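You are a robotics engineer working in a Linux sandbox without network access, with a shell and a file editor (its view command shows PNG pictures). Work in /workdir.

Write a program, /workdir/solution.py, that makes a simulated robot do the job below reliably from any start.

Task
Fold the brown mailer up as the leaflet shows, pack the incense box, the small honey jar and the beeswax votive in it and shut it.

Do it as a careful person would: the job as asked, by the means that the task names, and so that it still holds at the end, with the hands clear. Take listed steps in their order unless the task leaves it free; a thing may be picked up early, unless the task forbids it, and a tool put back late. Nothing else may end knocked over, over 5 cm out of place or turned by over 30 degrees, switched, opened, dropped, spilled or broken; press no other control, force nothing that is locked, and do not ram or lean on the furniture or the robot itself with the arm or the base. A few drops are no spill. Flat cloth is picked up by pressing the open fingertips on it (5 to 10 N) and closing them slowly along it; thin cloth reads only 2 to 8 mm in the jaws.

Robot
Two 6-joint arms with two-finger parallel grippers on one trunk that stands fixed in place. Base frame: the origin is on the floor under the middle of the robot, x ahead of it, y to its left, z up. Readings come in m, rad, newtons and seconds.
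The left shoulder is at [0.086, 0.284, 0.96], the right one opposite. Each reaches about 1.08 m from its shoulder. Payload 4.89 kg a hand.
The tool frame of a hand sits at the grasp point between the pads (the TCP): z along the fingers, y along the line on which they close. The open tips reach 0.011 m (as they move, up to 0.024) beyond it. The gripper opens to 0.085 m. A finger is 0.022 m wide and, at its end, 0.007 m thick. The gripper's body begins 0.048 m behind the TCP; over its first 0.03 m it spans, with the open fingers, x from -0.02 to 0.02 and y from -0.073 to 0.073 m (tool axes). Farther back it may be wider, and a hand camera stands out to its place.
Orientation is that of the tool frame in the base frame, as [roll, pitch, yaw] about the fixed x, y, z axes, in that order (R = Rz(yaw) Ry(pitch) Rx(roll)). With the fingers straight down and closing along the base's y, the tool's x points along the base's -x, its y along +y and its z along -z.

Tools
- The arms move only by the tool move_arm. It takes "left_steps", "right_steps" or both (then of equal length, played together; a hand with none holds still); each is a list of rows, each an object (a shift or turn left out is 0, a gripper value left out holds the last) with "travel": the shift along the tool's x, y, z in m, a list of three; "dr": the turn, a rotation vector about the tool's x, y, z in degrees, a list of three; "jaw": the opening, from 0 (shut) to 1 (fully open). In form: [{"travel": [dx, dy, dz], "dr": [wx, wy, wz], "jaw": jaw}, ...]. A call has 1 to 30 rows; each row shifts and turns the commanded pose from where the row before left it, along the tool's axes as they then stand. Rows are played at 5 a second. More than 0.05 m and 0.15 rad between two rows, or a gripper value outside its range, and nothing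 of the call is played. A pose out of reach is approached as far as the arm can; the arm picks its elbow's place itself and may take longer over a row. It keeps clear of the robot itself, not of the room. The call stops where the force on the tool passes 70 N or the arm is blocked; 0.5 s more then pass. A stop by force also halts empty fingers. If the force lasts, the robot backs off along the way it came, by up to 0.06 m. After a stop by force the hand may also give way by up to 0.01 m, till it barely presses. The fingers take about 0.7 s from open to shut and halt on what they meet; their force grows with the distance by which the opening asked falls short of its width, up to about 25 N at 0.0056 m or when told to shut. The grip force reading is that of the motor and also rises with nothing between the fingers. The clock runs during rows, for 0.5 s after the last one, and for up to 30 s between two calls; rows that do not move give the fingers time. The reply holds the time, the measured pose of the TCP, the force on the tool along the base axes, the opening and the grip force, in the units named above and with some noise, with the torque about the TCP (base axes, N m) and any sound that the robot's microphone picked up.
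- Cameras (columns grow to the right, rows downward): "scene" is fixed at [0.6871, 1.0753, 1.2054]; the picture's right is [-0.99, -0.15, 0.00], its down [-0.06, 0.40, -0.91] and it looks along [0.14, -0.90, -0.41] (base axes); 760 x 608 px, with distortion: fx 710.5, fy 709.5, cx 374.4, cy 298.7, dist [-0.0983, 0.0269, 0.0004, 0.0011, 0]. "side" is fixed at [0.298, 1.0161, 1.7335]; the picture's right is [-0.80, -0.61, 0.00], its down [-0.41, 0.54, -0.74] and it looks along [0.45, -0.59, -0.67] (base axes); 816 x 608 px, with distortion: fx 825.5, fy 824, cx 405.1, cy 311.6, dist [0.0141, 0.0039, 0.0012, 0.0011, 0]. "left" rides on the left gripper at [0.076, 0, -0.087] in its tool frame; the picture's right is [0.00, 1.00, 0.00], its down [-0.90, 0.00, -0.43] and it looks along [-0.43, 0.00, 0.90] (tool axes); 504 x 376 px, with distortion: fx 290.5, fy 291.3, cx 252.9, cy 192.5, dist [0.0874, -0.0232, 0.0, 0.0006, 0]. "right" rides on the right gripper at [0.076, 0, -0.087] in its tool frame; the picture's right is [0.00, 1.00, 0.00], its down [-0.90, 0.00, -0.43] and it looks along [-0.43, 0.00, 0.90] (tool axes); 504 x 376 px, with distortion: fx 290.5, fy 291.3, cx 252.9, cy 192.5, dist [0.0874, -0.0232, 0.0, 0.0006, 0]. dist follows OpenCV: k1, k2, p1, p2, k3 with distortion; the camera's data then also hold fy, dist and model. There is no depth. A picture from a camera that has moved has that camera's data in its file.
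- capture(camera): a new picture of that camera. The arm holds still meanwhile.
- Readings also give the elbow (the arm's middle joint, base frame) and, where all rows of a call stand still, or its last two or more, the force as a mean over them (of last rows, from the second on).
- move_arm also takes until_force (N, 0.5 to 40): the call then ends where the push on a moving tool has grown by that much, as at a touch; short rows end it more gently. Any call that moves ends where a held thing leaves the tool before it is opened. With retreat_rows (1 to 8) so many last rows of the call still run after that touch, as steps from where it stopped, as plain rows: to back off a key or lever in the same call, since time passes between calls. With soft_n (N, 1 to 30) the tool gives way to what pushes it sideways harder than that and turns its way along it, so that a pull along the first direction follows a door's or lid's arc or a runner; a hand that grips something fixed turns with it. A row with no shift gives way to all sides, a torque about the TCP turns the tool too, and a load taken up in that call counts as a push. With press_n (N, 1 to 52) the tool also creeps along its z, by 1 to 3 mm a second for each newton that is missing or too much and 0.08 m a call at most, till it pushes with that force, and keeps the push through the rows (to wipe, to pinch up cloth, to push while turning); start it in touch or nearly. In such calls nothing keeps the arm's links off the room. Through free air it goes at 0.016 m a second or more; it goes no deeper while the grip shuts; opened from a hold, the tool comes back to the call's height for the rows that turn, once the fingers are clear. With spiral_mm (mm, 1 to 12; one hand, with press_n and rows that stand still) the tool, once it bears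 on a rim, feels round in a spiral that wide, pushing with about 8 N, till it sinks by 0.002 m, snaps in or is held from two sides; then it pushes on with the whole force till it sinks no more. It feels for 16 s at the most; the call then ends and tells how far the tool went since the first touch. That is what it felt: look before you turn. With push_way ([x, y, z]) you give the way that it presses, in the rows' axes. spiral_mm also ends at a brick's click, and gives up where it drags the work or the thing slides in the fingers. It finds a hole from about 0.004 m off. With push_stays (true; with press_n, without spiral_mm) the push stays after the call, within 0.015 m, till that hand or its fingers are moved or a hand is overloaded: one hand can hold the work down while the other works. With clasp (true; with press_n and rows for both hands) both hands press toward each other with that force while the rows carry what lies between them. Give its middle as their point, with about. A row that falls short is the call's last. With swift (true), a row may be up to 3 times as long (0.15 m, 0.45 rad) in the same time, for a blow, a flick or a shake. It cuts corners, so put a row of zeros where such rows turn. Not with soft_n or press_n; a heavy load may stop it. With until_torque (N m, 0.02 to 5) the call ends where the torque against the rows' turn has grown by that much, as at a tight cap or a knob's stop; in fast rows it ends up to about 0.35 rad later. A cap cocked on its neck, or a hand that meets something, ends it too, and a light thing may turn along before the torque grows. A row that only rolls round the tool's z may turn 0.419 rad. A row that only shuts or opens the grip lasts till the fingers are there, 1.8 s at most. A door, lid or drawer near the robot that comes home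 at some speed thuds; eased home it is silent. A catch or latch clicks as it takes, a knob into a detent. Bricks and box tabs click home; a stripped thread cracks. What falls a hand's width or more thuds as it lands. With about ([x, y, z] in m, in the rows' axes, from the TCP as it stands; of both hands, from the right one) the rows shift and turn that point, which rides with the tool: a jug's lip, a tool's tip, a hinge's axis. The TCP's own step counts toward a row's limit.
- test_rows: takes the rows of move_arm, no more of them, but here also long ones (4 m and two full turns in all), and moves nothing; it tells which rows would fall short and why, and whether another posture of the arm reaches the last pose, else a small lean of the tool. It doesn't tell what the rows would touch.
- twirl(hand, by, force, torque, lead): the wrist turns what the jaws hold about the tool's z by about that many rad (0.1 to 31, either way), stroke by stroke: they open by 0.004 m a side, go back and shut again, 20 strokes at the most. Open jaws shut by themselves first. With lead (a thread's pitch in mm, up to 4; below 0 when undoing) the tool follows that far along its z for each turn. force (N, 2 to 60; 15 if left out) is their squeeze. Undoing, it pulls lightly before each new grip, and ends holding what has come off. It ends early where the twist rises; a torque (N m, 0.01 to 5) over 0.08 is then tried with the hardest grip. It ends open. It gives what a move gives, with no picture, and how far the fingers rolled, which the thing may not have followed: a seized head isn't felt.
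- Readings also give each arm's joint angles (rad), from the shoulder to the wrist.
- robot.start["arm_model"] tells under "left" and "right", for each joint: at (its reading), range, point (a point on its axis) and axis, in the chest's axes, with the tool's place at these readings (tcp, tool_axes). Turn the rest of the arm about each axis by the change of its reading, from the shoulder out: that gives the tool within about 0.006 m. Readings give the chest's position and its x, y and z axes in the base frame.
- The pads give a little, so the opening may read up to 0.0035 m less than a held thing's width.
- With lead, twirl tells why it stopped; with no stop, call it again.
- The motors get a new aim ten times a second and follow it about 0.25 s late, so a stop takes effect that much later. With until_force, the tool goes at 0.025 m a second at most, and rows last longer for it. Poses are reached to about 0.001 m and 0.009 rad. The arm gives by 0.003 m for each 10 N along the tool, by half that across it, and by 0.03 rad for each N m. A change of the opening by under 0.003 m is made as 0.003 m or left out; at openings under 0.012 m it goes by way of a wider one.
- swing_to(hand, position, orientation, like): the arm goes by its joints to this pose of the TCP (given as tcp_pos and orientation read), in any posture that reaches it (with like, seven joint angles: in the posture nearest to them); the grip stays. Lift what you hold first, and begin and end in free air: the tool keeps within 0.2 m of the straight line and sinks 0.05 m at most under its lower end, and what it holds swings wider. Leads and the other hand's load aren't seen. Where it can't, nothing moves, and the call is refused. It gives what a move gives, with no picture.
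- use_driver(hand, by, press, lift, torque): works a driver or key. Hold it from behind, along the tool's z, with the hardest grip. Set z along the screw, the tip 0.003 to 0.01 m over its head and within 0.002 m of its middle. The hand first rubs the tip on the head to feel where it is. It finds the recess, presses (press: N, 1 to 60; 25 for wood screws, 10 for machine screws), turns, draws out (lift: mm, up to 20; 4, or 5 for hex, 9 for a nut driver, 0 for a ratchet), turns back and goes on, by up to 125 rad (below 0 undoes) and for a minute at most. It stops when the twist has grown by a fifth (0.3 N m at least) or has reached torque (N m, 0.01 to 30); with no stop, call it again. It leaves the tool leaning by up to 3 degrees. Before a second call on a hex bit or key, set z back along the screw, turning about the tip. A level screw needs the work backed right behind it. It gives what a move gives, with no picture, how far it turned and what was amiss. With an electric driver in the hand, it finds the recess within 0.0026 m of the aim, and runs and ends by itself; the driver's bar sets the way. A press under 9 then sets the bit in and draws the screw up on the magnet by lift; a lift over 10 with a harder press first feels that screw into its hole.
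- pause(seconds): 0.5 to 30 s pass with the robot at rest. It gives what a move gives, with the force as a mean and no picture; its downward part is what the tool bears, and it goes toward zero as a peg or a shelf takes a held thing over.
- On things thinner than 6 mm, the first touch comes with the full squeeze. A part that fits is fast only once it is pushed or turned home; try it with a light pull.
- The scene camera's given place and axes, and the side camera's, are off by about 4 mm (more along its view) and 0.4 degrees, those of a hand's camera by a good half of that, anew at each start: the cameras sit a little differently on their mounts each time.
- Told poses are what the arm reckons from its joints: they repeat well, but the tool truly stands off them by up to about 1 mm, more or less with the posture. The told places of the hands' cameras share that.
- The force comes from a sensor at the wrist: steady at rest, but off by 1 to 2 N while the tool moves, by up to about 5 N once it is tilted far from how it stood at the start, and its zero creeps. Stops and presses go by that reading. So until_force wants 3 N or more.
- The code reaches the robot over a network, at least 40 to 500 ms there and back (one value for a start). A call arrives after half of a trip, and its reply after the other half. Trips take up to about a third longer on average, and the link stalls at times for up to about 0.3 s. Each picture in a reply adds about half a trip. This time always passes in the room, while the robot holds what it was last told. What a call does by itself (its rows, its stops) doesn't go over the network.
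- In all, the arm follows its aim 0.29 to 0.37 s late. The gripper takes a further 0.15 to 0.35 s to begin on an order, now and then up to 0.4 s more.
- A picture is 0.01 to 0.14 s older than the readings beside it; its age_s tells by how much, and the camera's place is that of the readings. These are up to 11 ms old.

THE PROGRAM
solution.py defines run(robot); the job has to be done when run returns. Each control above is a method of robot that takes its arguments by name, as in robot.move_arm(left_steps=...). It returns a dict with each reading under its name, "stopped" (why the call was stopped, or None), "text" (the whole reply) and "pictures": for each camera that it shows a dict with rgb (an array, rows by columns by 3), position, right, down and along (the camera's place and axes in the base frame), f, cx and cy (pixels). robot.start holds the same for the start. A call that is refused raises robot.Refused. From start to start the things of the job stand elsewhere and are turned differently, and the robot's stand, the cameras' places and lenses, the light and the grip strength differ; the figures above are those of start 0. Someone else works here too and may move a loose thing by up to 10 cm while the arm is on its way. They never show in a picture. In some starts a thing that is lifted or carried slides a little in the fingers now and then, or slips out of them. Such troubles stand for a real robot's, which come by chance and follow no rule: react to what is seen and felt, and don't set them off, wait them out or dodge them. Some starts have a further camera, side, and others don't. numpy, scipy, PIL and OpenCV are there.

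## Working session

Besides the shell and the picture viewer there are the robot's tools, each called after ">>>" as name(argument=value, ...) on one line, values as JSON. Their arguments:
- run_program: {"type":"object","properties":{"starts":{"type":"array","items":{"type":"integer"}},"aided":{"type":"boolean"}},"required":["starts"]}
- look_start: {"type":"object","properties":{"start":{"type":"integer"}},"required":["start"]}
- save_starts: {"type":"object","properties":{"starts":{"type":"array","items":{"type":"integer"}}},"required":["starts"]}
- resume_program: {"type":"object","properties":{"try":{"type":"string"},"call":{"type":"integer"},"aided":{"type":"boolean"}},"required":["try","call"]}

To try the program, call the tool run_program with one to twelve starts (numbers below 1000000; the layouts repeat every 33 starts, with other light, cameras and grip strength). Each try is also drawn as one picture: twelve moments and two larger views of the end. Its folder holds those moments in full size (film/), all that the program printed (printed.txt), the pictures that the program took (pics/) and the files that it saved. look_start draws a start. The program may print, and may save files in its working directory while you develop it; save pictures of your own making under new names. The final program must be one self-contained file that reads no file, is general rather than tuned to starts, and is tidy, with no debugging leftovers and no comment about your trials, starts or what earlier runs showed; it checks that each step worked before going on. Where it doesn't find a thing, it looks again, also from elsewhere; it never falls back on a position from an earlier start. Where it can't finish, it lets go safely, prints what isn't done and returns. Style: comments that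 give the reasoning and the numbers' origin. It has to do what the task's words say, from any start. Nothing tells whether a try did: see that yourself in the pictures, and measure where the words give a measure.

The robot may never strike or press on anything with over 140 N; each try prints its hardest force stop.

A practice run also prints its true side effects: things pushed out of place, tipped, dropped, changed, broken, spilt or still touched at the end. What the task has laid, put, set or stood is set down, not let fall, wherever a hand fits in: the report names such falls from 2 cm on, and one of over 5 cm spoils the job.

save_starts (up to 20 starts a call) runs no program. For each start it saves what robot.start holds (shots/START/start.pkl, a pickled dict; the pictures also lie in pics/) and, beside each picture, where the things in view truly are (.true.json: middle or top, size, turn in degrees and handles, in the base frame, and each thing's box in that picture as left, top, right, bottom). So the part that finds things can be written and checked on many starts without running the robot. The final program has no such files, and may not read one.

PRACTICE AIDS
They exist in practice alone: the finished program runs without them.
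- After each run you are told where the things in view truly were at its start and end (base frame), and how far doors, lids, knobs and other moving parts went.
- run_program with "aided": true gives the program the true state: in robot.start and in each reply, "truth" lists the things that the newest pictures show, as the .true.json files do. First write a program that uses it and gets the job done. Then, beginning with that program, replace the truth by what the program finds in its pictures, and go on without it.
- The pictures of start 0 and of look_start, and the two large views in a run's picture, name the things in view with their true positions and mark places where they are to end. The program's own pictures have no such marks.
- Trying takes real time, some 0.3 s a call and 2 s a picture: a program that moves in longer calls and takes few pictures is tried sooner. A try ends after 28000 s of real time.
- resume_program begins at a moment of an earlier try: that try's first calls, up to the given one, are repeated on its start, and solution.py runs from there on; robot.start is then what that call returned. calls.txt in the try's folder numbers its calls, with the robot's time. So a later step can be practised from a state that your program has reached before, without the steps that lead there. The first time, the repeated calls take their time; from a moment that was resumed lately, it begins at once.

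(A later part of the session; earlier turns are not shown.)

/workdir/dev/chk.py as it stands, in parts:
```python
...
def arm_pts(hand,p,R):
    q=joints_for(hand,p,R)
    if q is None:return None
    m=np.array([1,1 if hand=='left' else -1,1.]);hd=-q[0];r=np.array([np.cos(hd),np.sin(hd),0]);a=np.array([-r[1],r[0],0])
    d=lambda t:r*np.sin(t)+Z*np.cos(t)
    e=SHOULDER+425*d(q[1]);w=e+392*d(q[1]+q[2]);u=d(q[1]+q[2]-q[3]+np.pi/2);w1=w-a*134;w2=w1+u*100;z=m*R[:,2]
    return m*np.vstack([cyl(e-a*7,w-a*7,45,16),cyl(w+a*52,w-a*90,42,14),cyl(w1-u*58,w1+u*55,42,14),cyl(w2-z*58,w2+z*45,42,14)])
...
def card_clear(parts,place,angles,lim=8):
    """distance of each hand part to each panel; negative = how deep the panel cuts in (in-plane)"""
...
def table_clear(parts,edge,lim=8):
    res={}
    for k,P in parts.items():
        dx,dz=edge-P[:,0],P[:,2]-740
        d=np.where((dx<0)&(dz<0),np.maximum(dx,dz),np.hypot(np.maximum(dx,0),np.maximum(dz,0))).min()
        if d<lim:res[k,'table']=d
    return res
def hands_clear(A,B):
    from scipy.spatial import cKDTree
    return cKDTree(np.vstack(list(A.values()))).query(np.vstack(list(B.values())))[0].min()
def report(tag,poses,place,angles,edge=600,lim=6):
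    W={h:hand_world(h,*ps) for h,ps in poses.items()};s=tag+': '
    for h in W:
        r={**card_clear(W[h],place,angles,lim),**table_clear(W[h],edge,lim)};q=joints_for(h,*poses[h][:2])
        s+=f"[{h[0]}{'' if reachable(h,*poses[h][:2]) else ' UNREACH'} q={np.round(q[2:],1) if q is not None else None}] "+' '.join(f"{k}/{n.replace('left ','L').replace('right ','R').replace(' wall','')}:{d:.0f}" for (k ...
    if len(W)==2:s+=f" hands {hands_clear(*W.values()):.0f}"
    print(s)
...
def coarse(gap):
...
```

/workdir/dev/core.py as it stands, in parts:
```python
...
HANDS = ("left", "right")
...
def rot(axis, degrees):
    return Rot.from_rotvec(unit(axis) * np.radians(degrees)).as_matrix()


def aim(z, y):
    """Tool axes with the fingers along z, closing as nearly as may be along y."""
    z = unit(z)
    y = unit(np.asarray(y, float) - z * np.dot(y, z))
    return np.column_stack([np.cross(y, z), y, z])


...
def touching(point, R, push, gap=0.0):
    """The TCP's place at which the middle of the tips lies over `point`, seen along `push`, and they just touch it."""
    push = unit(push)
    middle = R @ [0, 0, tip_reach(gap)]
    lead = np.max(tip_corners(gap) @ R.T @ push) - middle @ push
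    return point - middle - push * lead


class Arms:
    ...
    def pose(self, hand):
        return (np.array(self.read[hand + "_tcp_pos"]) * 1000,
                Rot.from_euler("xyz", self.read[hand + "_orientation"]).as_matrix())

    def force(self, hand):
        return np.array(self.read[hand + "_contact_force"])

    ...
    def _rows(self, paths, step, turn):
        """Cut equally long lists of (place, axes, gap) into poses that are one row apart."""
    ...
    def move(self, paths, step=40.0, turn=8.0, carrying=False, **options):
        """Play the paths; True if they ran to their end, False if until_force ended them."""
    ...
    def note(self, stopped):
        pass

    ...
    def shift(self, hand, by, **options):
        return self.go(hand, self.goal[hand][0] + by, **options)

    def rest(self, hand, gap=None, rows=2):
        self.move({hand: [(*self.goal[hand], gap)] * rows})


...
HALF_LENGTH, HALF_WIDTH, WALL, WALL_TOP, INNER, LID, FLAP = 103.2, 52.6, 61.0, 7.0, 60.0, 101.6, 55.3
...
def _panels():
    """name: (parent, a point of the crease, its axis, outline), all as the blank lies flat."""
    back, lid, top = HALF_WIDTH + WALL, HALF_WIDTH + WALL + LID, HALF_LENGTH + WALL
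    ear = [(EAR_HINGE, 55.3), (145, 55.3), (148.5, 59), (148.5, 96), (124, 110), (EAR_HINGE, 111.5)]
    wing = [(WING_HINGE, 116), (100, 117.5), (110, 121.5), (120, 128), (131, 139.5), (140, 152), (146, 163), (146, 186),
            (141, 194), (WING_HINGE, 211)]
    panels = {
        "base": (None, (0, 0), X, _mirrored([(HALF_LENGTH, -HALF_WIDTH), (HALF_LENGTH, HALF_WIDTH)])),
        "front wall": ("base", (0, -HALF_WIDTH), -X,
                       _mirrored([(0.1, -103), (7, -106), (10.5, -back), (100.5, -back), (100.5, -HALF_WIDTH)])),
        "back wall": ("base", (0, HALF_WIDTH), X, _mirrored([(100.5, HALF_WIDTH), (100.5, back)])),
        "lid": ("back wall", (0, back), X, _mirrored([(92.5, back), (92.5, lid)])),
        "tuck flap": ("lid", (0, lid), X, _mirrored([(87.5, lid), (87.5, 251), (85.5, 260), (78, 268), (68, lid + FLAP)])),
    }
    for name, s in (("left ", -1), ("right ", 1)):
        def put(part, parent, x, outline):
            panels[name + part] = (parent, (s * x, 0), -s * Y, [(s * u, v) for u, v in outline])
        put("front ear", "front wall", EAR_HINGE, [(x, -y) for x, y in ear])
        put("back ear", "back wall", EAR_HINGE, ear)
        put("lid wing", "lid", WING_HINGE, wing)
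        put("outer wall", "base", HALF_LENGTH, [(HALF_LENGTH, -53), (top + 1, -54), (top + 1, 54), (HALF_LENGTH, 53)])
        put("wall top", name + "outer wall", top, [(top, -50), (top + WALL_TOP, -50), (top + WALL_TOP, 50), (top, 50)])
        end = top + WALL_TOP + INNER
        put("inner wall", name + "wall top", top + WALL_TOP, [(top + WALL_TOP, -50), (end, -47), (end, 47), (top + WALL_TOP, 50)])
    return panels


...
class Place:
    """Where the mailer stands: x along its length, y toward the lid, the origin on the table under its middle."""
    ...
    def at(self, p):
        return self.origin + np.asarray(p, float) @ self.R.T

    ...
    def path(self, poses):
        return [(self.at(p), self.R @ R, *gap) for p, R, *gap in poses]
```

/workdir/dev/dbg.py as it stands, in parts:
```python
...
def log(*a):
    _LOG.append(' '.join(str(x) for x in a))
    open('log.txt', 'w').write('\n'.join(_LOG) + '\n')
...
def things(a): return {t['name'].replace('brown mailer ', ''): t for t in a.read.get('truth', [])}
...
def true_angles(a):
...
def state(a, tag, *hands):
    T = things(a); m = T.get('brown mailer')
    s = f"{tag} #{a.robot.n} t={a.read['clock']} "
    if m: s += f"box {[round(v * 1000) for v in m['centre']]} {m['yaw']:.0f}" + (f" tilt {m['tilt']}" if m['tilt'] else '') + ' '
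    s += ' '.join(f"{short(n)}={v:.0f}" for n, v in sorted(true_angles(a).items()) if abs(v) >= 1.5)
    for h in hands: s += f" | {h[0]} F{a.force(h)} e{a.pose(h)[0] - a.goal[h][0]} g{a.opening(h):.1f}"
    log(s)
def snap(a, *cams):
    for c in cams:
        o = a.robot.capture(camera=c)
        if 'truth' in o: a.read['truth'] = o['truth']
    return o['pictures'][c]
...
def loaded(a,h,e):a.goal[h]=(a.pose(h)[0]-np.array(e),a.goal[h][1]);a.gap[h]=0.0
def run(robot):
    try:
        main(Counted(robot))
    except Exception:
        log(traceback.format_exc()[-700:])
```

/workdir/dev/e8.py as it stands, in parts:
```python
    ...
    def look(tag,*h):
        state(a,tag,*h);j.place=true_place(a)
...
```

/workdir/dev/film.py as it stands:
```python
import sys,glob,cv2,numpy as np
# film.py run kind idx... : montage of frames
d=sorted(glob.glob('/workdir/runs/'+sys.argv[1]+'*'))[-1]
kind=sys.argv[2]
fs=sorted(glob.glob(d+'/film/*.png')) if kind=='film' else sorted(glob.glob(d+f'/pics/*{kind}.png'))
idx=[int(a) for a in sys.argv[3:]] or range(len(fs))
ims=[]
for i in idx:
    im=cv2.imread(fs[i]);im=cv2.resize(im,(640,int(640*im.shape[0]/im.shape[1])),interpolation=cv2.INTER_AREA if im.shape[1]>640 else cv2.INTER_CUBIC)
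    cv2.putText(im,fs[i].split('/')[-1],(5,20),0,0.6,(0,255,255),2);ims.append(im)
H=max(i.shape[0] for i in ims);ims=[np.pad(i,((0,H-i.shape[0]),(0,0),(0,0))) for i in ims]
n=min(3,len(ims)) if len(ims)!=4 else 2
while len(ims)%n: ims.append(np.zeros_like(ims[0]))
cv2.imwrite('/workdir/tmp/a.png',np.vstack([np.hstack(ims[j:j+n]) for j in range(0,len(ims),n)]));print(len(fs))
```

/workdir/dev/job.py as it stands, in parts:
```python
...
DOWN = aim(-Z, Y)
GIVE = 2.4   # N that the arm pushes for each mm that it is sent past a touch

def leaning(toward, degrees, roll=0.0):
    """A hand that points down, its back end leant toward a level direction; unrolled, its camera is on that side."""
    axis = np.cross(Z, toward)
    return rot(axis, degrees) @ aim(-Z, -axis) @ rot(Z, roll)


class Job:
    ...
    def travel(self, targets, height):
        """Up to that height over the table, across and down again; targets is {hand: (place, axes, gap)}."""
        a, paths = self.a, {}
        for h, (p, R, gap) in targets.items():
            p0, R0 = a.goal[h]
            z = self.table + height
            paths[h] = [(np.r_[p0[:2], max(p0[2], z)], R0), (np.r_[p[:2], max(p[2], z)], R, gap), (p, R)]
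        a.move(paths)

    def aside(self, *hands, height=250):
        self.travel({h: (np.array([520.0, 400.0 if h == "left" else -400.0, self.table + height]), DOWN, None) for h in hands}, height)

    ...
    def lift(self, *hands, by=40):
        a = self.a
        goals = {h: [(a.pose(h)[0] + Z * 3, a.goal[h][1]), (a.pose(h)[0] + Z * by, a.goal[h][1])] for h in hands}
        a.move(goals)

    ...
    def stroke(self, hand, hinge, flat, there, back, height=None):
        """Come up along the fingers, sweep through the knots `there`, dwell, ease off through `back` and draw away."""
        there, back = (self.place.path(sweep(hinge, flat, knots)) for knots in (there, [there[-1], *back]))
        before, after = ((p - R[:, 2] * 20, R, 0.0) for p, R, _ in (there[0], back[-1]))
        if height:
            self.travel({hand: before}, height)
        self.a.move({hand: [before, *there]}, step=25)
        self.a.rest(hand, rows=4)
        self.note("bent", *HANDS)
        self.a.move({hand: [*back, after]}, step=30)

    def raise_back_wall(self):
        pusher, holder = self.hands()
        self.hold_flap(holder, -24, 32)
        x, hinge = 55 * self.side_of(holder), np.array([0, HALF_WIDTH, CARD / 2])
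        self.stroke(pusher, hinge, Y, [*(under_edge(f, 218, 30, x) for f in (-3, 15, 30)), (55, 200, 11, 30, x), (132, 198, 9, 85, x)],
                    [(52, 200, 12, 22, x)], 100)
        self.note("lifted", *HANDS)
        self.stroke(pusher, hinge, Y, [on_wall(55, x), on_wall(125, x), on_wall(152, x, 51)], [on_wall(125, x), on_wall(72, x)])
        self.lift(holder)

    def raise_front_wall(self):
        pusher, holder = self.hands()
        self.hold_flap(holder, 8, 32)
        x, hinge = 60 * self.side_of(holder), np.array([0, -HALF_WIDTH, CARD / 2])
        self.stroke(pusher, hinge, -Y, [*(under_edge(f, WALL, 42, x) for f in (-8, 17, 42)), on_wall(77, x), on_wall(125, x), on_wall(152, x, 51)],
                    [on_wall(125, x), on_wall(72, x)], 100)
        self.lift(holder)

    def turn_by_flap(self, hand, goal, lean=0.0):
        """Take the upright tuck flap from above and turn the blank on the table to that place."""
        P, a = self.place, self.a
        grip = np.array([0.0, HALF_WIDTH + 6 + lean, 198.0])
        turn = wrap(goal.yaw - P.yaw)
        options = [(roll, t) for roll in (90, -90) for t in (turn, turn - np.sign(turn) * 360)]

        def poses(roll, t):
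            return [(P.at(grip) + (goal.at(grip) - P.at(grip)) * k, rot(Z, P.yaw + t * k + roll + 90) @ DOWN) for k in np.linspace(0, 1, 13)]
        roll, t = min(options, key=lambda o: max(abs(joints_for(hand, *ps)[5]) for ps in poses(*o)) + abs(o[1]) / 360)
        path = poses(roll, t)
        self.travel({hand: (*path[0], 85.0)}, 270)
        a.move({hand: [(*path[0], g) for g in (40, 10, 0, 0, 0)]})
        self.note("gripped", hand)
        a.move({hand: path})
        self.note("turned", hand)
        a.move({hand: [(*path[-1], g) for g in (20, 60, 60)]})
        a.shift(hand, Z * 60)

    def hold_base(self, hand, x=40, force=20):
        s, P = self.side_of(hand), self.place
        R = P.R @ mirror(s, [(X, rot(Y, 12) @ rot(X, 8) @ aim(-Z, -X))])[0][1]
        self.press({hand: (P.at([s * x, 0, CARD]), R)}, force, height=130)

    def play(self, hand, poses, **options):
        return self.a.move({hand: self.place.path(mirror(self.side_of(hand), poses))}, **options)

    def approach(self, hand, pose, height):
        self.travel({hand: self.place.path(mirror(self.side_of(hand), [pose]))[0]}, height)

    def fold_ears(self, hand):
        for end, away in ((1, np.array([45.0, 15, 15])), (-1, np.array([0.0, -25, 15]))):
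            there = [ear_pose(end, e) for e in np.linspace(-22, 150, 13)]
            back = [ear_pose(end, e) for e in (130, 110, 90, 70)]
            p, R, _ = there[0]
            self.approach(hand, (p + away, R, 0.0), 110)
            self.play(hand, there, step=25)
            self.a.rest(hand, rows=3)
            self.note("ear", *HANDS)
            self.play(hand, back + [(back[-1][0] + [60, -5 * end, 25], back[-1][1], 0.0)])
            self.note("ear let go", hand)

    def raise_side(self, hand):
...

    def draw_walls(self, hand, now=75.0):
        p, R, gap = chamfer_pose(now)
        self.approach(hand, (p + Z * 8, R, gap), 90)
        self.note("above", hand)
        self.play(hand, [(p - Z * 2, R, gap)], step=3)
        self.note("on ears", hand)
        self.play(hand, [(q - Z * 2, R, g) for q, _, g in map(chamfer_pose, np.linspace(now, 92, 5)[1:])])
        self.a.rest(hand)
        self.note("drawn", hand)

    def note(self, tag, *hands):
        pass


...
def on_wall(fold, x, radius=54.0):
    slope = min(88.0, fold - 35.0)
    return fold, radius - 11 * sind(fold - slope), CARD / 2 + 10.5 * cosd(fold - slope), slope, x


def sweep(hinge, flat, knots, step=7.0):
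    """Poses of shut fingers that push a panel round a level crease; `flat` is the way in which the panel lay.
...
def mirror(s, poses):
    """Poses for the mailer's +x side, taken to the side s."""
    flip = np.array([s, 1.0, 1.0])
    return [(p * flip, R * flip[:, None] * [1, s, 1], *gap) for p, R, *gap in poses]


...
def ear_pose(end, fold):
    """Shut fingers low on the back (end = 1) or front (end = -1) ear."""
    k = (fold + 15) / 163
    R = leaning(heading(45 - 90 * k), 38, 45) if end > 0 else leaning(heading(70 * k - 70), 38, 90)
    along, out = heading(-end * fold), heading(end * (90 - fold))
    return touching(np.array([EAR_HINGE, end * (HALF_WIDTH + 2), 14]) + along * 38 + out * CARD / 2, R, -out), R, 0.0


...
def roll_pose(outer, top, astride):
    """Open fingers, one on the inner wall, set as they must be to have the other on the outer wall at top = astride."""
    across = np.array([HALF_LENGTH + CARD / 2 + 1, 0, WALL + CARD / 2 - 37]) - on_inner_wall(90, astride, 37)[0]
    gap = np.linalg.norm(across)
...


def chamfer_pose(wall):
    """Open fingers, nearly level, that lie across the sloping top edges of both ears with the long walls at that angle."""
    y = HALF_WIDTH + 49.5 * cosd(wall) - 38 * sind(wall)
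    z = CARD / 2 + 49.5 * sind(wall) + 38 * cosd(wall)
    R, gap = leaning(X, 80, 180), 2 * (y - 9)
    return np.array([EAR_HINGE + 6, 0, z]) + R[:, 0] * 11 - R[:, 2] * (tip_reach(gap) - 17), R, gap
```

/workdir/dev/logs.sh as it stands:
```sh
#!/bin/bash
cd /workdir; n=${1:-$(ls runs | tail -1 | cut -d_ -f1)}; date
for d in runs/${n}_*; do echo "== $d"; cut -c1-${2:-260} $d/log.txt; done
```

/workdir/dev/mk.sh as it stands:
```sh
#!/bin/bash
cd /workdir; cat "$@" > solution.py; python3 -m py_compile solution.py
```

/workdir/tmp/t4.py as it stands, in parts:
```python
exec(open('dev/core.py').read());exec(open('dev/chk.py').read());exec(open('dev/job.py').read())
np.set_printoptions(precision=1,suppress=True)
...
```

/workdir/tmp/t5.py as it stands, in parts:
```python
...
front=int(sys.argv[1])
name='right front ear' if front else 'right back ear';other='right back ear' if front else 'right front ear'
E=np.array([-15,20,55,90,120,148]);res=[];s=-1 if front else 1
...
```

```bash
cd /workdir; dev/logs.sh
```

```text
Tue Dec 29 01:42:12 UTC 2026
== runs/025_start16
start #0 t=122.3 box [634, 102, 741] -92 back=78 front=79 Lfe=-4 Rbe=-5 Rfe=-4
145 #6 t=132.0 box [634, 102, 741] -92 back=78 front=141 Lfe=-7 Rbe=-5 Rfe=-7 | l F[-4.7  2.5  8.4] e[-1.4  0.4  4.6] g0.0 | r F[-1.4  0.1 25.3] e[ 2.3 -0.2 11.4] g0.0
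150 #7 t=133.2 box [634, 102, 741] -92 back=78 front=144 Lfe=-15 Rbe=-5 Rfe=-15 | l F[-5.1  1.9 10.8] e[-1.5  0.3  5.5] g0.0 | r F[-1.4  0.1 24.9] e[ 2.3 -0.2 11.4] g0.0
155 #8 t=134.3 box [634, 102, 741] -92 back=78 front=147 Lfe=-22 Rbe=-5 Rfe=-22 | l F[-8.1  2.6 15.6] e[-2.1  0.3  7. ] g0.0 | r F[-1.2 -0.1 24.8] e[ 2.3 -0.2 11.4] g0.0
160 #9 t=135.4 box [634, 102, 741] -92 back=78 front=150 Lfe=-30 Rbe=-5 Rfe=-30 | l F[-10.7   3.1  19.4] e[-2.5  0.3  8.8] g0.0 | r F[-0.8  0.  24.4] e[ 2.3 -0.2 11.4] g0.0
165 #10 t=136.6 box [634, 102, 741] -92 back=78 front=153 Lfe=-40 Rbe=-5 Rfe=-40 | l F[-11.7   2.5  22.7] e[-2.8  0.4 10.5] g0.0 | r F[-0.5  0.2 24.5] e[ 2.3 -0.2 11.4] g0.0
170 #11 t=137.7 box [634, 102, 741] -92 back=78 front=158 Lfe=-58 Rbe=-5 Rfe=-58 | l F[-7.6  3.5 20.3] e[-1.4  0.3 10.5] g0.0 | r F[-1.2  0.1 24.5] e[ 2.4 -0.2 11.4] g0.0
175 #12 t=138.9 box [634, 102, 741] -92 back=78 front=163 Lfe=-76 Rbe=-5 Rfe=-76 | l F[-7.1  3.  21.8] e[-0.9  0.2 10.9] g0.0 | r F[-0.9  0.  24.5] e[ 2.4 -0.2 11.4] g0.0
180 #13 t=140.0 box [634, 102, 741] -92 back=78 front=164 Lfe=-79 Rbe=-5 Rfe=-79 | l F[-11.1   4.   30.3] e[-0.7  0.3 14. ] g0.0 | r F[-0.1  0.1 24. ] e[ 2.3 -0.2 11.4] g0.0
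185 #14 t=141.2 box [634, 102, 741] -92 back=78 front=165 Lfe=-79 Rbe=-5 Rfe=-79 | l F[-9.3  5.5 35.2] e[-0.6  0.2 17.6] g0.0 | r F[-0.5 -0.2 24.3] e[ 2.3 -0.2 11.4] g0.0
190 #15 t=142.3 box [634, 102, 741] -92 back=78 front=166 Lfe=-79 Rbe=-5 Rfe=-79 | l F[-12.6   7.3  42.8] e[ 0.3  0.2 20.8] g0.0 | r F[ 0.2  0.1 23.6] e[ 2.3 -0.2 11.4] g0.0
dwell #16 t=144.0 box [634, 102, 741] -92 back=78 front=166 Lfe=-79 Rbe=-5 Rfe=-79 | l F[-12.2   7.2  43.3] e[ 0.3  0.2 20.7] g0.0 | r F[ 0.5  0.1 23.7] e[ 2.3 -0.2 11.5] g0.0
back #18 t=148.9 box [634, 102, 741] -92 back=78 front=98 Lfe=-44 Rbe=-5 Rfe=-44 | l F[-0.7  2.3  0. ] e[-0.4  0.4  0.4] g0.0 | r F[-1.8 -0.3 25.7] e[ 2.4 -0.2 11.4] g0.0
later #21 t=150.1 box [634, 102, 742] -92 back=78 front=98 Lfe=-44 Rbe=-5 Rfe=-44
```

```bash
cd /workdir
python3 - <<'EOF'
s=open('dev/job.py').read()
# drop draw_walls / chamfer_pose
i=s.index("    def draw_walls");k=s.index("    def note(self, tag")
s=s[:i]+s[k:]
s=s[:s.index("def chamfer_pose")].rstrip()+"\n"
s=s.replace('''        self.a.move({hand: [before, *there]}, step=25)
        self.a.rest(hand, rows=4)
''','''        self.a.move({hand: [before, *there]}, step=25)
        for _ in range(6):
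            if (short := self.a.pose(hand)[0][2] - there[-1][0][2]) < 0.7 or self.a.force(hand)[2] > 45:
                break
            self.a.shift(hand, -Z * min(short * 1.2, 6))
        self.a.rest(hand, rows=4)
''')
s=s.replace("on_wall(152, x, 51)","on_wall(FLATTEN, x, 51)")
s=s.replace("GIVE = 2.4","FLATTEN = 158.0\nGIVE = 2.4")
s=s.replace("end * (HALF_WIDTH + 2), 14]","end * HALF_WIDTH, 14]")
s=s.replace("np.linspace(-22, 150, 13)","np.linspace(-50, 155, 15)")
open('dev/job.py','w').write(s)
EOF
cat tmp/t4.py; cat > tmp/t6.py <<'EOF'
exec(open('dev/core.py').read());exec(open('dev/job.py').read());exec(open('dev/chk.py').read())
A=Place(798,100,90)
hinge=np.array([0,HALF_WIDTH,1.5])
for f in (125,145,158,165):
    s=1 if False else -1  # right hand side in A
    hp=leaning(A.R@X*s,36);hold=(touching(A.at([s*140,-24,3]),hp,-Z),hp,0)
    p=A.path(sweep(hinge,Y,[on_wall(f,55*s,51)]*2))[0]
    e=-max(0,(f-138)*3)
    report(f'back {f}',{'left':p,'right':hold},A,{'back wall':f,'left back ear':e,'right back ear':e})
B=Place(622,100,-90)
for w in (88,95):
  for end in (1,-1):
    for e in (-50,-35,-10,20,50,80,110,135,155):
        ang={'back wall':w if e<-20 or end<0 else min(w,91),'front wall':w,'right back ear':max(e,-35) if end>0 else 85,'right front ear':-35 if end>0 else max(e,-35),'left back ear':-35,'left front ear':-35}
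        R=B.R@mirror(-1,[(X,rot(Y,12)@rot(X,8)@aim(-Z,-X))])[0][1]
        report(f'w{w} end{end} e{e}',{'right':B.path([ear_pose(end,e)])[0],'left':(touching(B.at([-40,0,3]),R,-Z),R,0)},B,ang)
EOF
python3 tmp/t6.py
```

```text
exec(open('dev/core.py').read());exec(open('dev/chk.py').read());exec(open('dev/job.py').read())
np.set_printoptions(precision=1,suppress=True)
ims=[]
for y0 in(100,):
  P=Place(622,y0,-90)
  for w in(75,83,91):
    A={'back wall':w,'lid':2,'front wall':w,**{f'left {b} ear':80 for b in('front','back')},**{f'right {b} ear':90 for b in('front','back')},'right outer wall':90,'right wall top':65,'right inner wall':75}
    ps={'left':P.path(mirror(-1,[chamfer_pose(w)]))[0],'right':P.path([roll_pose(90,140,140)])[0]}
    report(f'{w} {chamfer_pose(w)[2]:.0f}',ps,P,A,598,lim=12)
    ims.append(draw(ps,P,A,views=((90,0),(0,0)),scale=1.1,size=420,centre=(-60,0,100)))
cv2.imwrite('tmp/a.png',np.hstack([ims[0],ims[2]]))
back 125: [l q=[1.2 2.1 1.6 0.3]] f+/back:1 f+/lid:6 f-/back:1 f-/lid:6 [r q=[ 1.2  2.3  0.9 -1.4]] f+/Louter:-0 f-/Louter:-0 f+/table:3 f-/table:3  hands 51
back 145: [l q=[1.1 2.1 1.6 0.3]] f+/back:1 f-/back:1 [r q=[ 1.2  2.3  0.9 -1.4]] f+/Louter:-0 f-/Louter:-0 f+/table:3 f-/table:3  hands 45
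back 158: [l q=[1.1 2.1 1.6 0.3]] f+/back:1 f-/back:1 [r q=[ 1.2  2.3  0.9 -1.4]] f+/Louter:-0 f-/Louter:-0 f+/table:3 f-/table:3  hands 45
back 165: [l q=[1.1 2.1 1.6 0.3]] f+/back:0 f-/back:0 [r q=[ 1.2  2.3  0.9 -1.4]] f+/Louter:-0 f-/Llid wing:5 f-/Louter:-0 f+/table:3 f-/table:3  hands 47
w88 end1 e-50: [r q=[ 0.7  1.3  1.2 -1.8]]  [l q=[2.  2.7 1.4 0.2]] f+/base:-0 f-/base:1 f+/table:3 f-/table:4  hands 153
w88 end1 e-35: [r q=[ 0.9  1.5  1.1 -1.7]] f+/Rback ear:-1 [l q=[2.  2.7 1.4 0.2]] f+/base:-0 f-/base:1 f+/table:3 f-/table:4  hands 158
w88 end1 e-10: [r q=[ 1.1  1.7  1.  -1.5]] f+/Rback ear:-1 [l q=[2.  2.7 1.4 0.2]] f+/base:-0 f-/base:1 f+/table:3 f-/table:4  hands 161
w88 end1 e20: [r q=[ 1.5  2.1  0.9 -1.2]] f+/Rback ear:-1 f-/Router:4 [l q=[2.  2.7 1.4 0.2]] f+/base:-0 f-/base:1 f+/table:3 f-/table:4  hands 153
w88 end1 e50: [r q=[ 1.7  2.4  0.9 -0.8]] f+/Rback ear:-1 f-/Rback ear:6 f-/Router:4 block/Rlid wing:5 [l q=[2.  2.7 1.4 0.2]] f+/base:-0 f-/base:1 f+/table:3 f-/table:4  hands 138
w88 end1 e80: [r q=[ 1.8  2.8  0.9 -0.4]] f+/Rback ear:-0 f-/Rback ear:5 f-/Router:4 [l q=[2.  2.7 1.4 0.2]] f+/base:-0 f-/base:1 f+/table:3 f-/table:4  hands 117
w88 end1 e110: [r q=[1.9 3.1 1.1 0. ]] f+/Rback ear:0 f-/base:4 f-/Rback ear:4 f-/Router:4 [l q=[2.  2.7 1.4 0.2]] f+/base:-0 f-/base:1 f+/table:3 f-/table:4  hands 88
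w88 end1 e135: [r q=[1.9 3.3 1.2 0.3]] f+/Rback ear:1 f-/base:4 f-/Rback ear:4 [l q=[2.  2.7 1.4 0.2]] f+/base:-0 f-/base:1 f+/table:3 f-/table:4  hands 62
w88 end1 e155: [r q=[1.9 3.3 1.4 0.5]] f+/Rback ear:1 f-/base:4 f-/Rback ear:3 [l q=[2.  2.7 1.4 0.2]] f+/base:-0 f-/base:1 f+/table:3 f-/table:4  hands 41
w88 end-1 e-50: [r q=[2.1 3.4 1.9 2. ]]  [l q=[2.  2.7 1.4 0.2]] f+/base:-0 f-/base:1 f+/table:3 f-/table:4  hands 75
w88 end-1 e-35: [r q=[2.2 3.5 1.8 1.9]] f+/Rfront ear:-1 f-/Rfront ear:3 [l q=[2.  2.7 1.4 0.2]] f+/base:-0 f-/base:1 f+/table:3 f-/table:4  hands 92
w88 end-1 e-10: [r q=[2.2 3.6 1.6 1.6]] f+/Rfront ear:-1 f-/Rfront ear:4 [l q=[2.  2.7 1.4 0.2]] f+/base:-0 f-/base:1 f+/table:3 f-/table:4  hands 116
w88 end-1 e20: [r q=[2.2 3.5 1.4 1.4]] f+/Rfront ear:-1 f-/Rfront ear:5 [l q=[2.  2.7 1.4 0.2]] f+/base:-0 f-/base:1 f+/table:3 f-/table:4  hands 132
w88 end-1 e50: [r q=[2.1 3.4 1.2 1.1]] f+/Rfront ear:-0 f-/Rfront ear:5 [l q=[2.  2.7 1.4 0.2]] f+/base:-0 f-/base:1 f+/table:3 f-/table:4  hands 122
w88 end-1 e80: [r q=[2.  3.3 1.1 0.9]] f+/Rfront ear:-0 f-/Rfront ear:5 [l q=[2.  2.7 1.4 0.2]] f+/base:-0 f-/base:1 f+/table:3 f-/table:4  hands 109
w88 end-1 e110: [r q=[1.9 3.1 1.  0.6]] f+/Rfront ear:0 f-/Rfront ear:5 [l q=[2.  2.7 1.4 0.2]] f+/base:-0 f-/base:1 f+/table:3 f-/table:4  hands 93
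w88 end-1 e135: [r q=[1.9 2.9 1.  0.4]] f+/Rfront ear:0 f-/Rfront ear:4 [l q=[2.  2.7 1.4 0.2]] f+/base:-0 f-/base:1 f+/table:3 f-/table:4  hands 80
w88 end-1 e155: [r q=[1.8 2.7 0.9 0.3]] f+/Rfront ear:1 f-/Rfront ear:3 knuckle/Rfront ear:5 [l q=[2.  2.7 1.4 0.2]] f+/base:-0 f-/base:1 f+/table:3 f-/table:4  hands 69
w95 end1 e-50: [r q=[ 0.7  1.3  1.2 -1.8]]  [l q=[2.  2.7 1.4 0.2]] f+/base:-0 f-/base:1 block/lid:1 block/tuck flap:6 block/Llid wing:4 f+/table:3 f-/table:4  hands 153
w95 end1 e-35: [r q=[ 0.9  1.5  1.1 -1.7]] f+/Rback ear:1 [l q=[2.  2.7 1.4 0.2]] f+/base:-0 f-/base:1 block/lid:1 block/tuck flap:6 block/Llid wing:4 f+/table:3 f-/table:4  hands 158
w95 end1 e-10: [r q=[ 1.1  1.7  1.  -1.5]] f+/Rback ear:0 [l q=[2.  2.7 1.4 0.2]] f+/base:-0 f-/base:1 f+/table:3 f-/table:4  hands 161
w95 end1 e20: [r q=[ 1.5  2.1  0.9 -1.2]] f+/Rback ear:0 f-/Router:4 [l q=[2.  2.7 1.4 0.2]] f+/base:-0 f-/base:1 f+/table:3 f-/table:4  hands 153
w95 end1 e50: [r q=[ 1.7  2.4  0.9 -0.8]] f+/Rback ear:-0 f-/Router:4 [l q=[2.  2.7 1.4 0.2]] f+/base:-0 f-/base:1 f+/table:3 f-/table:4  hands 138
w95 end1 e80: [r q=[ 1.8  2.8  0.9 -0.4]] f+/Rback ear:-0 f-/Rback ear:5 f-/Router:4 [l q=[2.  2.7 1.4 0.2]] f+/base:-0 f-/base:1 f+/table:3 f-/table:4  hands 117
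w95 end1 e110: [r q=[1.9 3.1 1.1 0. ]] f+/Rback ear:-0 f-/base:4 f-/Rback ear:4 f-/Router:4 [l q=[2.  2.7 1.4 0.2]] f+/base:-0 f-/base:1 f+/table:3 f-/table:4  hands 88
w95 end1 e135: [r q=[1.9 3.3 1.2 0.3]] f+/Rback ear:-0 f-/base:4 f-/Rback ear:3 [l q=[2.  2.7 1.4 0.2]] f+/base:-0 f-/base:1 f+/table:3 f-/table:4  hands 62
w95 end1 e155: [r q=[1.9 3.3 1.4 0.5]] f+/Rback ear:-0 f-/base:4 f-/Rback ear:2 [l q=[2.  2.7 1.4 0.2]] f+/base:-0 f-/base:1 f+/table:3 f-/table:4  hands 41
w95 end-1 e-50: [r q=[2.1 3.4 1.9 2. ]]  [l q=[2.  2.7 1.4 0.2]] f+/base:-0 f-/base:1 block/lid:1 block/tuck flap:6 block/Llid wing:4 f+/table:3 f-/table:4  hands 75
w95 end-1 e-35: [r q=[2.2 3.5 1.8 1.9]] f+/Rfront ear:1 f-/Rfront ear:5 [l q=[2.  2.7 1.4 0.2]] f+/base:-0 f-/base:1 block/lid:1 block/tuck flap:6 block/Llid wing:4 f+/table:3 f-/table:4  hands 92
w95 end-1 e-10: [r q=[2.2 3.6 1.6 1.6]] f+/Rfront ear:1 f-/Rfront ear:6 [l q=[2.  2.7 1.4 0.2]] f+/base:-0 f-/base:1 block/lid:1 block/tuck flap:6 block/Llid wing:4 f+/table:3 f-/table:4  hands 116
w95 end-1 e20: [r q=[2.2 3.5 1.4 1.4]] f+/Rfront ear:1 [l q=[2.  2.7 1.4 0.2]] f+/base:-0 f-/base:1 block/lid:1 block/tuck flap:6 block/Llid wing:4 f+/table:3 f-/table:4  hands 132
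w95 end-1 e50: [r q=[2.1 3.4 1.2 1.1]] f+/Rfront ear:1 [l q=[2.  2.7 1.4 0.2]] f+/base:-0 f-/base:1 block/lid:1 block/tuck flap:6 block/Llid wing:4 f+/table:3 f-/table:4  hands 122
w95 end-1 e80: [r q=[2.  3.3 1.1 0.9]] f+/Rfront ear:0 f-/Rfront ear:5 [l q=[2.  2.7 1.4 0.2]] f+/base:-0 f-/base:1 block/lid:1 block/tuck flap:6 block/Llid wing:4 f+/table:3 f-/table:4  hands 109
w95 end-1 e110: [r q=[1.9 3.1 1.  0.6]] f+/Rfront ear:-1 f+/Rback ear:4 f-/Rfront ear:4 f-/Rback ear:5 [l q=[2.  2.7 1.4 0.2]] f+/base:-0 f-/base:1 block/lid:1 block/tuck flap:6 block/Llid wing:4 f+/table:3 f-/table:4  hands 93
w95 end-1 e135: [r q=[1.9 2.9 1.  0.4]] f+/Rfront ear:-1 f-/Rfront ear:3 knuckle/Rfront ear:4 [l q=[2.  2.7 1.4 0.2]] f+/base:-0 f-/base:1 block/lid:1 block/tuck flap:6 block/Llid wing:4 f+/table:3 f-/table:4  hands 80
w95 end-1 e155: [r q=[1.8 2.7 0.9 0.3]] f+/Rfront ear:-2 f-/Rfront ear:1 knuckle/front:3 knuckle/Rfront ear:-1 knuckle/Rback ear:5 block/Rlid wing:5 [l q=[2.  2.7 1.4 0.2]] f+/base:-0 f-/base:1 block/lid:1 block/tuck flap:6 block/Llid wing:4 f+/table:3 f-/table:4  hands 69
```

```bash
cd /workdir; python3 - <<'EOF'
s=open('dev/job.py').read()
s=s.replace("grip = np.array([0.0, HALF_WIDTH + 6 + lean, 198.0])","grip = np.array([0.0, HALF_WIDTH + lean, 198.0])")
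s=s.replace("rot(Y, 12) @ rot(X, 8)","rot(Y, 12) @ rot(X, 10)")
open('dev/job.py','w').write(s)
EOF
cat > dev/e10.py <<'EOF'
def roll(j,h):
    a=j.a
    there = [roll_pose(f, 55, 80) for f in (30, 50, 70, 90)]
    j.approach(h, there[0], 150)
    j.play(h,there,step=20);j.note('upright',*HANDS)
    for fs in ((80,90,100,110,120),(130,140,150),(160,170)):
        j.play(h,[roll_pose(90,f,f) for f in fs],step=20);j.note(f"rolled {fs[-1]}",*HANDS)
    p,R,g=roll_pose(90,180,180)
    j.play(h,[(p,R,0.0)]*3);j.note(f'pinched',*HANDS)
    a.rest(h,25.0,rows=3);j.note('open',h)
    a.shift(h,Z*80);j.note('up',h)
def main(robot):
    j=Job(robot);a=j.a
    j.look('start')
    j.raise_back_wall();j.look('back');
    j.aside('right')
    j.turn_by_flap('left',Place(622,100,-90));j.look('B')
    j.raise_front_wall();j.look('front');j.aside(*HANDS,height=200)
    j.look('aside')
    j.hold_base('left');j.fold_ears('right');j.lift('left');j.aside(*HANDS,height=200);j.look('ears R')
    j.hold_base('right');j.fold_ears('left');j.look('ears L')
    j.raise_side('left');j.look('raised');roll(j,'left')
    snap(a,'scene')
EOF
dev/mk.sh dev/core.py dev/job.py dev/dbg.py dev/e10.py
```

```text
(no output)
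```

>>> resume_program(try="013_start16", call=25, aided=true)

```text
start 16: the program ran to its end; ended at 122 s after 29 calls; force stops 1, the hardest at 79 N; side effects: gift flap is still touched; picture: runs/026_start16/film.png
truly, at the start (base frame, m): brown mailer middle [0.842, 0.251, 0.741], turned 88.0 degrees; incense box middle [0.714, -0.174, 0.753], turned -66.0 degrees; brown mailer inside top [0.838, 0.251, 0.743], turned 88.0 degrees; small honey jar middle [0.924, 0.436, 0.759], turned -161.0 degrees; beeswax votive middle [0.735, 0.456, 0.756], turned -122.0 degrees; brown mailer right lid wing middle [0.682, 0.371, 0.741], turned to 0.0 degrees (shut 90.0, open 0.0); brown mailer left lid wing middle [0.674, 0.143, 0.741], turned to 0.0 degrees (shut 90.0, open 0.0); brown mailer right back ear middle [0.766, 0.377, 0.741], turned to 0.0 degrees (shut 90.0, open 0.0); brown mailer left back ear middle [0.756, 0.131, 0.741], turned to 0.0 degrees (shut 90.0, open 0.0); brown mailer tuck flap middle [0.6, 0.26, 0.741], turned to -0.0 degrees (shut 90.0, open 0.0); brown mailer right inner wall middle [0.85, 0.452, 0.741], turned to 0.0 degrees (shut 90.0, open 0.0); brown mailer right wall top middle [0.849, 0.419, 0.741], turned to 0.0 degrees (shut 90.0, open 0.0); brown mailer lid middle [0.678, 0.257, 0.741], turned to -0.0 degrees (shut 90.0, open 0.0); brown mailer left inner wall middle [0.835, 0.05, 0.741], turned to 0.0 degrees (shut 90.0, open 0.0); brown mailer right outer wall middle [0.848, 0.385, 0.741], turned to -0.0 degrees (shut 90.0, open 0.0); brown mailer left wall top middle [0.836, 0.083, 0.741], turned to 0.0 degrees (shut 90.0, open 0.0)
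truly, at the end (base frame, m): brown mailer middle [0.564, 0.084, 0.735], turned -4.0 degrees; incense box middle [0.696, -0.189, 0.753], turned -34.0 degrees; brown mailer inside top [0.564, 0.088, 0.736], turned -4.0 degrees; small honey jar middle [0.924, 0.436, 0.759], turned -161.0 degrees; beeswax votive middle [0.735, 0.456, 0.756], turned -122.0 degrees; brown mailer tuck flap middle [0.55, 0.049, 0.786], turned to -108.6 degrees (shut 90.0, open 0.0); brown mailer right front ear middle [0.674, -0.006, 0.768], turned to 23.2 degrees (shut 90.0, open 0.0); brown mailer lid middle [0.556, 0.097, 0.777], turned to 117.8 degrees (shut 90.0, open 0.0); brown mailer right lid wing middle [0.667, 0.088, 0.801], turned to -0.7 degrees (shut 90.0, open 0.0); brown mailer front wall middle [0.558, 0.002, 0.734], turned to 0.3 degrees (shut 90.0, open 0.0); brown mailer back wall middle [0.562, 0.141, 0.765], turned to 82.3 degrees (shut 90.0, open 0.0); brown mailer right outer wall middle [0.695, 0.074, 0.75], turned to -24.1 degrees (shut 90.0, open 0.0); brown mailer right back ear middle [0.679, 0.146, 0.787], turned to -38.3 degrees (shut 90.0, open 0.0); brown mailer right wall top middle [0.728, 0.072, 0.744], turned to 14.0 degrees (shut 90.0, open 0.0); brown mailer left lid wing middle [0.444, 0.106, 0.753], turned to -0.7 degrees (shut 90.0, open 0.0); brown mailer right inner wall middle [0.761, 0.069, 0.745], turned to 0.1 degrees (shut 90.0, open 0.0)
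truly, parts that move: brown mailer right lid wing turns from 90 (shut) to 0 (open) degrees: 0 at the start, -0.7 to 0 on the way, -0.7 at the end; brown mailer left lid wing turns from 90 (shut) to 0 (open) degrees: 0 at the start, -0.7 to 0 on the way, -0.7 at the end; brown mailer right back ear turns from 90 (shut) to 0 (open) degrees: 0 at the start, -78.7 to 0 on the way, -38.3 at the end; brown mailer left back ear turns from 90 (shut) to 0 (open) degrees: 0 at the start, -78.7 to 0.1 on the way, -38.7 at the end; brown mailer tuck flap turns from 90 (shut) to 0 (open) degrees: -0 at the start, -108.6 to 3.2 on the way, -108.6 at the end; brown mailer right inner wall turns from 90 (shut) to 0 (open) degrees: 0 at the start, 0 to 13.1 on the way, 0.1 at the end; brown mailer right wall top turns from 90 (shut) to 0 (open) degrees: 0 at the start, -14.3 to 14 on the way, 14 at the end; brown mailer lid turns from 90 (shut) to 0 (open) degrees: -0 at the start, -0 to 124 on the way, 117.8 at the end
```

```bash
cd /workdir; dev/logs.sh
```

```text
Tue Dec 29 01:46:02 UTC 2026
== runs/026_start16
start #0 t=40.0 box [798, 99, 742] 88 
bent #8 t=61.6 box [798, 100, 742] 88 back=125 lid=9 tuck flap=3 | l F[-0.4  1.2  0.2] e[-0.1 -1.  -0.4] g0.0 | r F[-4.5 -0.6 32.4] e[ 2.3  0.4 16.1] g0.0
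lifted #9 t=65.3 box [798, 100, 742] 88 back=65 tuck flap=2 | l F[0.5 2.7 0.6] e[ 0.2 -1.1 -1.1] g0.0 | r F[-4.8 -0.4 32.5] e[ 2.3  0.4 16.1] g0.0
bent #15 t=76.0 box [801, 99, 741] 88 back=163 Lbe=-79 Rbe=-79 | l F[ 3.   2.  29.9] e[ 6.  -0.1 17.3] g0.0 | r F[-0.7 -0.6 30.9] e[ 3.   0.  16.2] g0.0
back #17 t=80.9 box [801, 99, 742] 88 back=94 Lbe=-39 Rbe=-39
gripped #20 t=94.0 box [802, 99, 742] 88 back=90 Lbe=-39 Rbe=-39 | l F[0.5 0.9 0. ] e[ 0.6 -1.5 -0.6] g2.7
turned #21 t=99.8 box [630, 97, 742] -90 back=92 Lbe=-39 Rbe=-39 tuck flap=-2 | l F[ 0.8  0.3 -0.7] e[ 0.2 -0.7 -1. ] g2.7
B #23 t=103.9 box [630, 97, 741] -90 back=92 Lbe=-39 Rbe=-39
   STOP: 121.9 stopped in row 26 (left hand): the force on the tool passed its limit at 79 N (the readings are from after the stop); the commanded pose is now the measured one
 x), on_wall(125, x), on_wall(FLATTEN, x, 51)],
    ~~~~~~~~~~~^^^^^^^^^^^^^^^^^^^^^^^^^^^^^^^^^^^^^^^^^^^^^^^^^^^^^^^^^^^^^^^^^^^^^^^^^^^^^^^^^^^^^^^^^^^^^^^^^^^^^^^^^^^^^^^^^^^^^^^^^^^^^^^^^^^^
                [on_wall(125, x), on_wall(72, x)], 100)
                ^^^^^^^^^^^^^^^^^^^^^^^^^^^^^^^^^^^^^^^
  File "solution.py", line 365, in stroke
    self.a.move({hand: [before, *there]}, step=25)
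    ~~~~~~~~~~~^^^^^^^^^^^^^^^^^^^^^^^^^^^^^^^^^^^
  File "solution.py", line 165, in move
    raise Trouble(stopped)
<run_path>.Trouble: stopped in row 26 (left hand): the force on the tool passed its limit at 79 N (the readings are from after the stop); the commanded pose is now the measured one
```

```bash
cd /workdir; python3 dev/film.py 026 film 6 7 8 9 10 11; cat runs/026_start16/calls.txt | tail -14
```

```text
12
41 79.8 s move_arm
42 80.9 s move_arm
43 85.2 s move_arm
44 91.0 s move_arm
45 94.0 s move_arm
46 99.8 s move_arm
47 101.9 s move_arm
48 103.9 s move_arm
49 107.7 s move_arm
50 109.0 s move_arm
51 110.4 s move_arm
52 111.3 s move_arm
53 116.1 s move_arm
54 121.9 s move_arm
```

View /workdir/tmp/a.png

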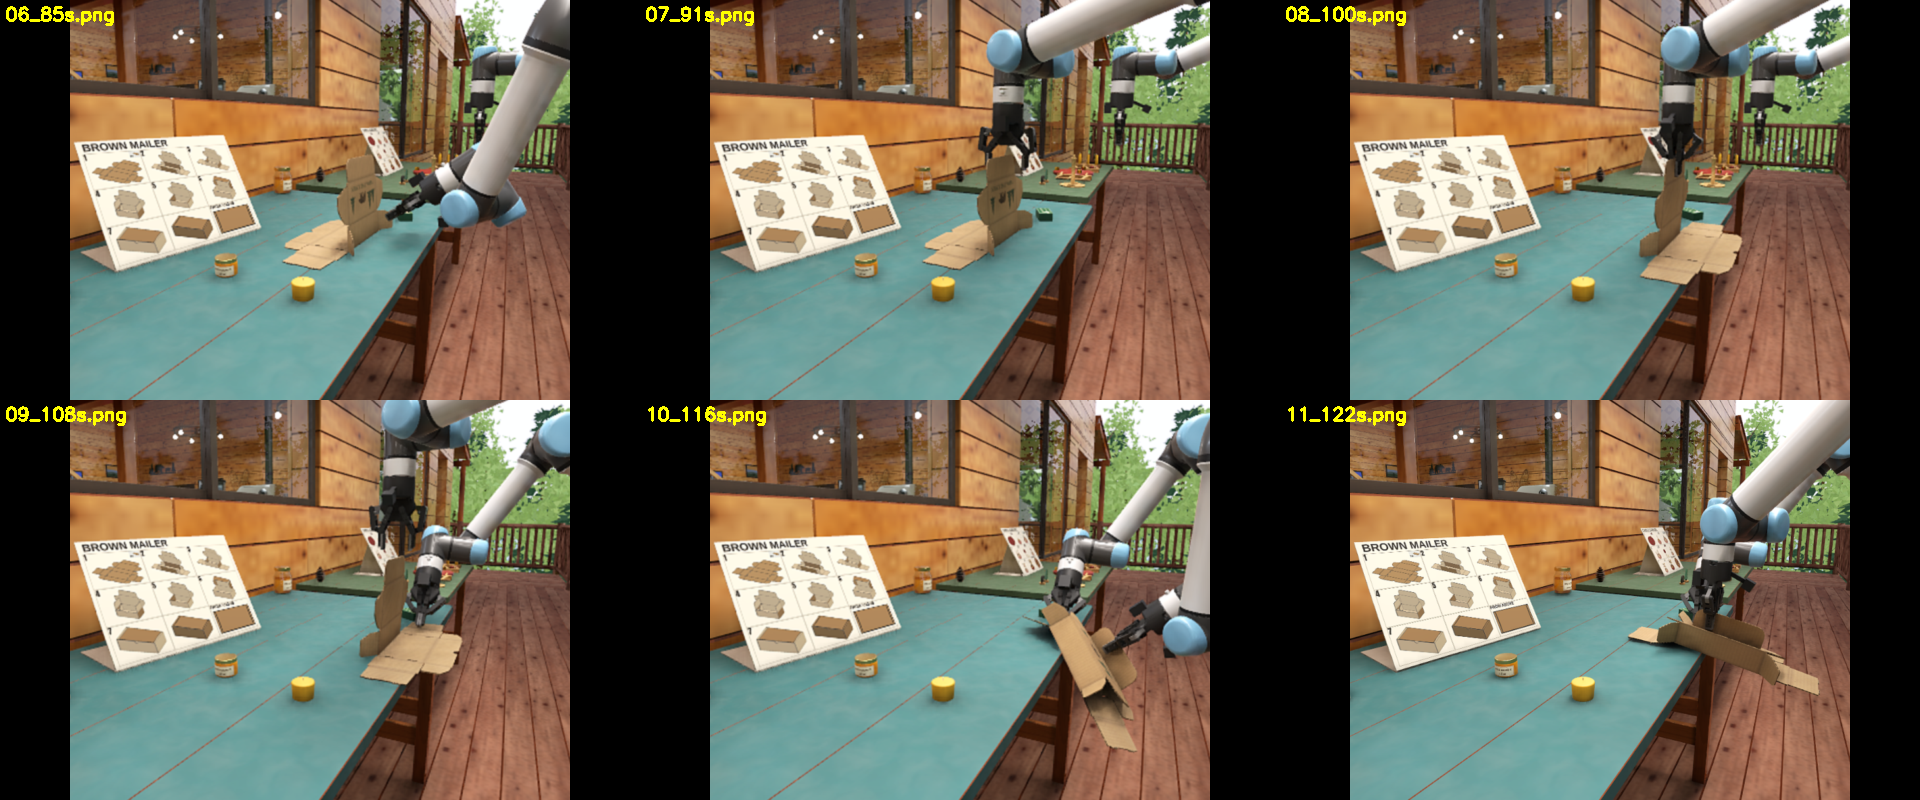

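```bash
cd /workdir; python3 - <<'EOF'
s=open('dev/job.py').read()
s=s.replace('''            z = self.table + height
            paths[h] = [(np.r_[p0[:2], max(p0[2], z)], R0), (np.r_[p[:2], max(p[2], z)], R, gap), (p, R)]''',
'''            z = max(self.table + height, p0[2], p[2])
            paths[h] = [(np.r_[p0[:2], z], R0), (np.r_[p[:2], z], R, gap), (p, R)]''')
s=s.replace("FLATTEN = 158.0","FLATTEN = 160.0").replace("self.a.force(hand)[2] > 45","self.a.force(hand)[2] > 30")
s=s.replace("np.linspace(-50, 155, 15)","np.linspace(-58, 155, 15)")
s=s.replace("        a.shift(hand, Z * 60)\n","        a.shift(hand, Z * 60)\n        self.aside(hand)\n")
open('dev/job.py','w').write(s)
s=open('dev/dbg.py').read()
s=s.replace("def run(robot):",'''KNOWN={}
_move=Arms.move
def _checked_travel(self,*args,_t=Job.travel,**kw):
    a=self.a;KNOWN.update(true_angles(a));job=self
    def move(paths,**o):
        rows=a._rows(paths,25,8);worst=(99,)
        for i in range(len(next(iter(rows.values())))):
            W={}
            for h in HANDS:
                p,R,g=rows[h][i] if h in rows else (*a.goal[h],a.gap[h])
                tips,rest=coarse(g);A=arm_pts(h,p,R);W[h]={'h':np.vstack([tips,rest])[::2]@R.T+p,**({'arm':A[::2]} if A is not None else {})}
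                if h in rows and 1<i<len(rows[h])-1 and job.place is not None:
                    for k,d in {**card_clear(W[h],job.place,KNOWN,8),**table_clear(W[h],job.edge,4)}.items():worst=min(worst,(round(d),h,i,len(rows[h]),k))
            d=hands_clear(*W.values())
            if d<25:worst=min(worst,(round(d-17),'hands-17',i))
        if worst[0]<8:log('   CLOSE',worst,[f.name for f in traceback.extract_stack()[-5:-2]])
        del a.move
        return a.move(paths,**o)
    a.move=move
    return _t(self,*args,**kw)
Job.travel=_checked_travel
def run(robot):''')
s=s.replace("    T = things(a); m = T.get('brown mailer')\n    s = f","    T = things(a); m = T.get('brown mailer'); KNOWN.update(true_angles(a))\n    s = f")
open('dev/dbg.py','w').write(s)
EOF
sed -i 's/^def heading(a):.*$//' dev/chk.py
python3 - <<'EOF'
s=open('/workdir/dev/e10.py').read()
s=s.replace("""    j.raise_back_wall();j.look('back');
    j.aside('right')
    j.turn_by_flap('left',Place(622,100,-90));j.look('B')
""","    a.gap['left']=60;a.gap['right']=0;j.aside('left')\n")
open('/workdir/dev/e10.py','w').write(s)
EOF
dev/mk.sh dev/core.py dev/job.py dev/chk.py dev/dbg.py dev/e10.py
```

```text
(no output)
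```

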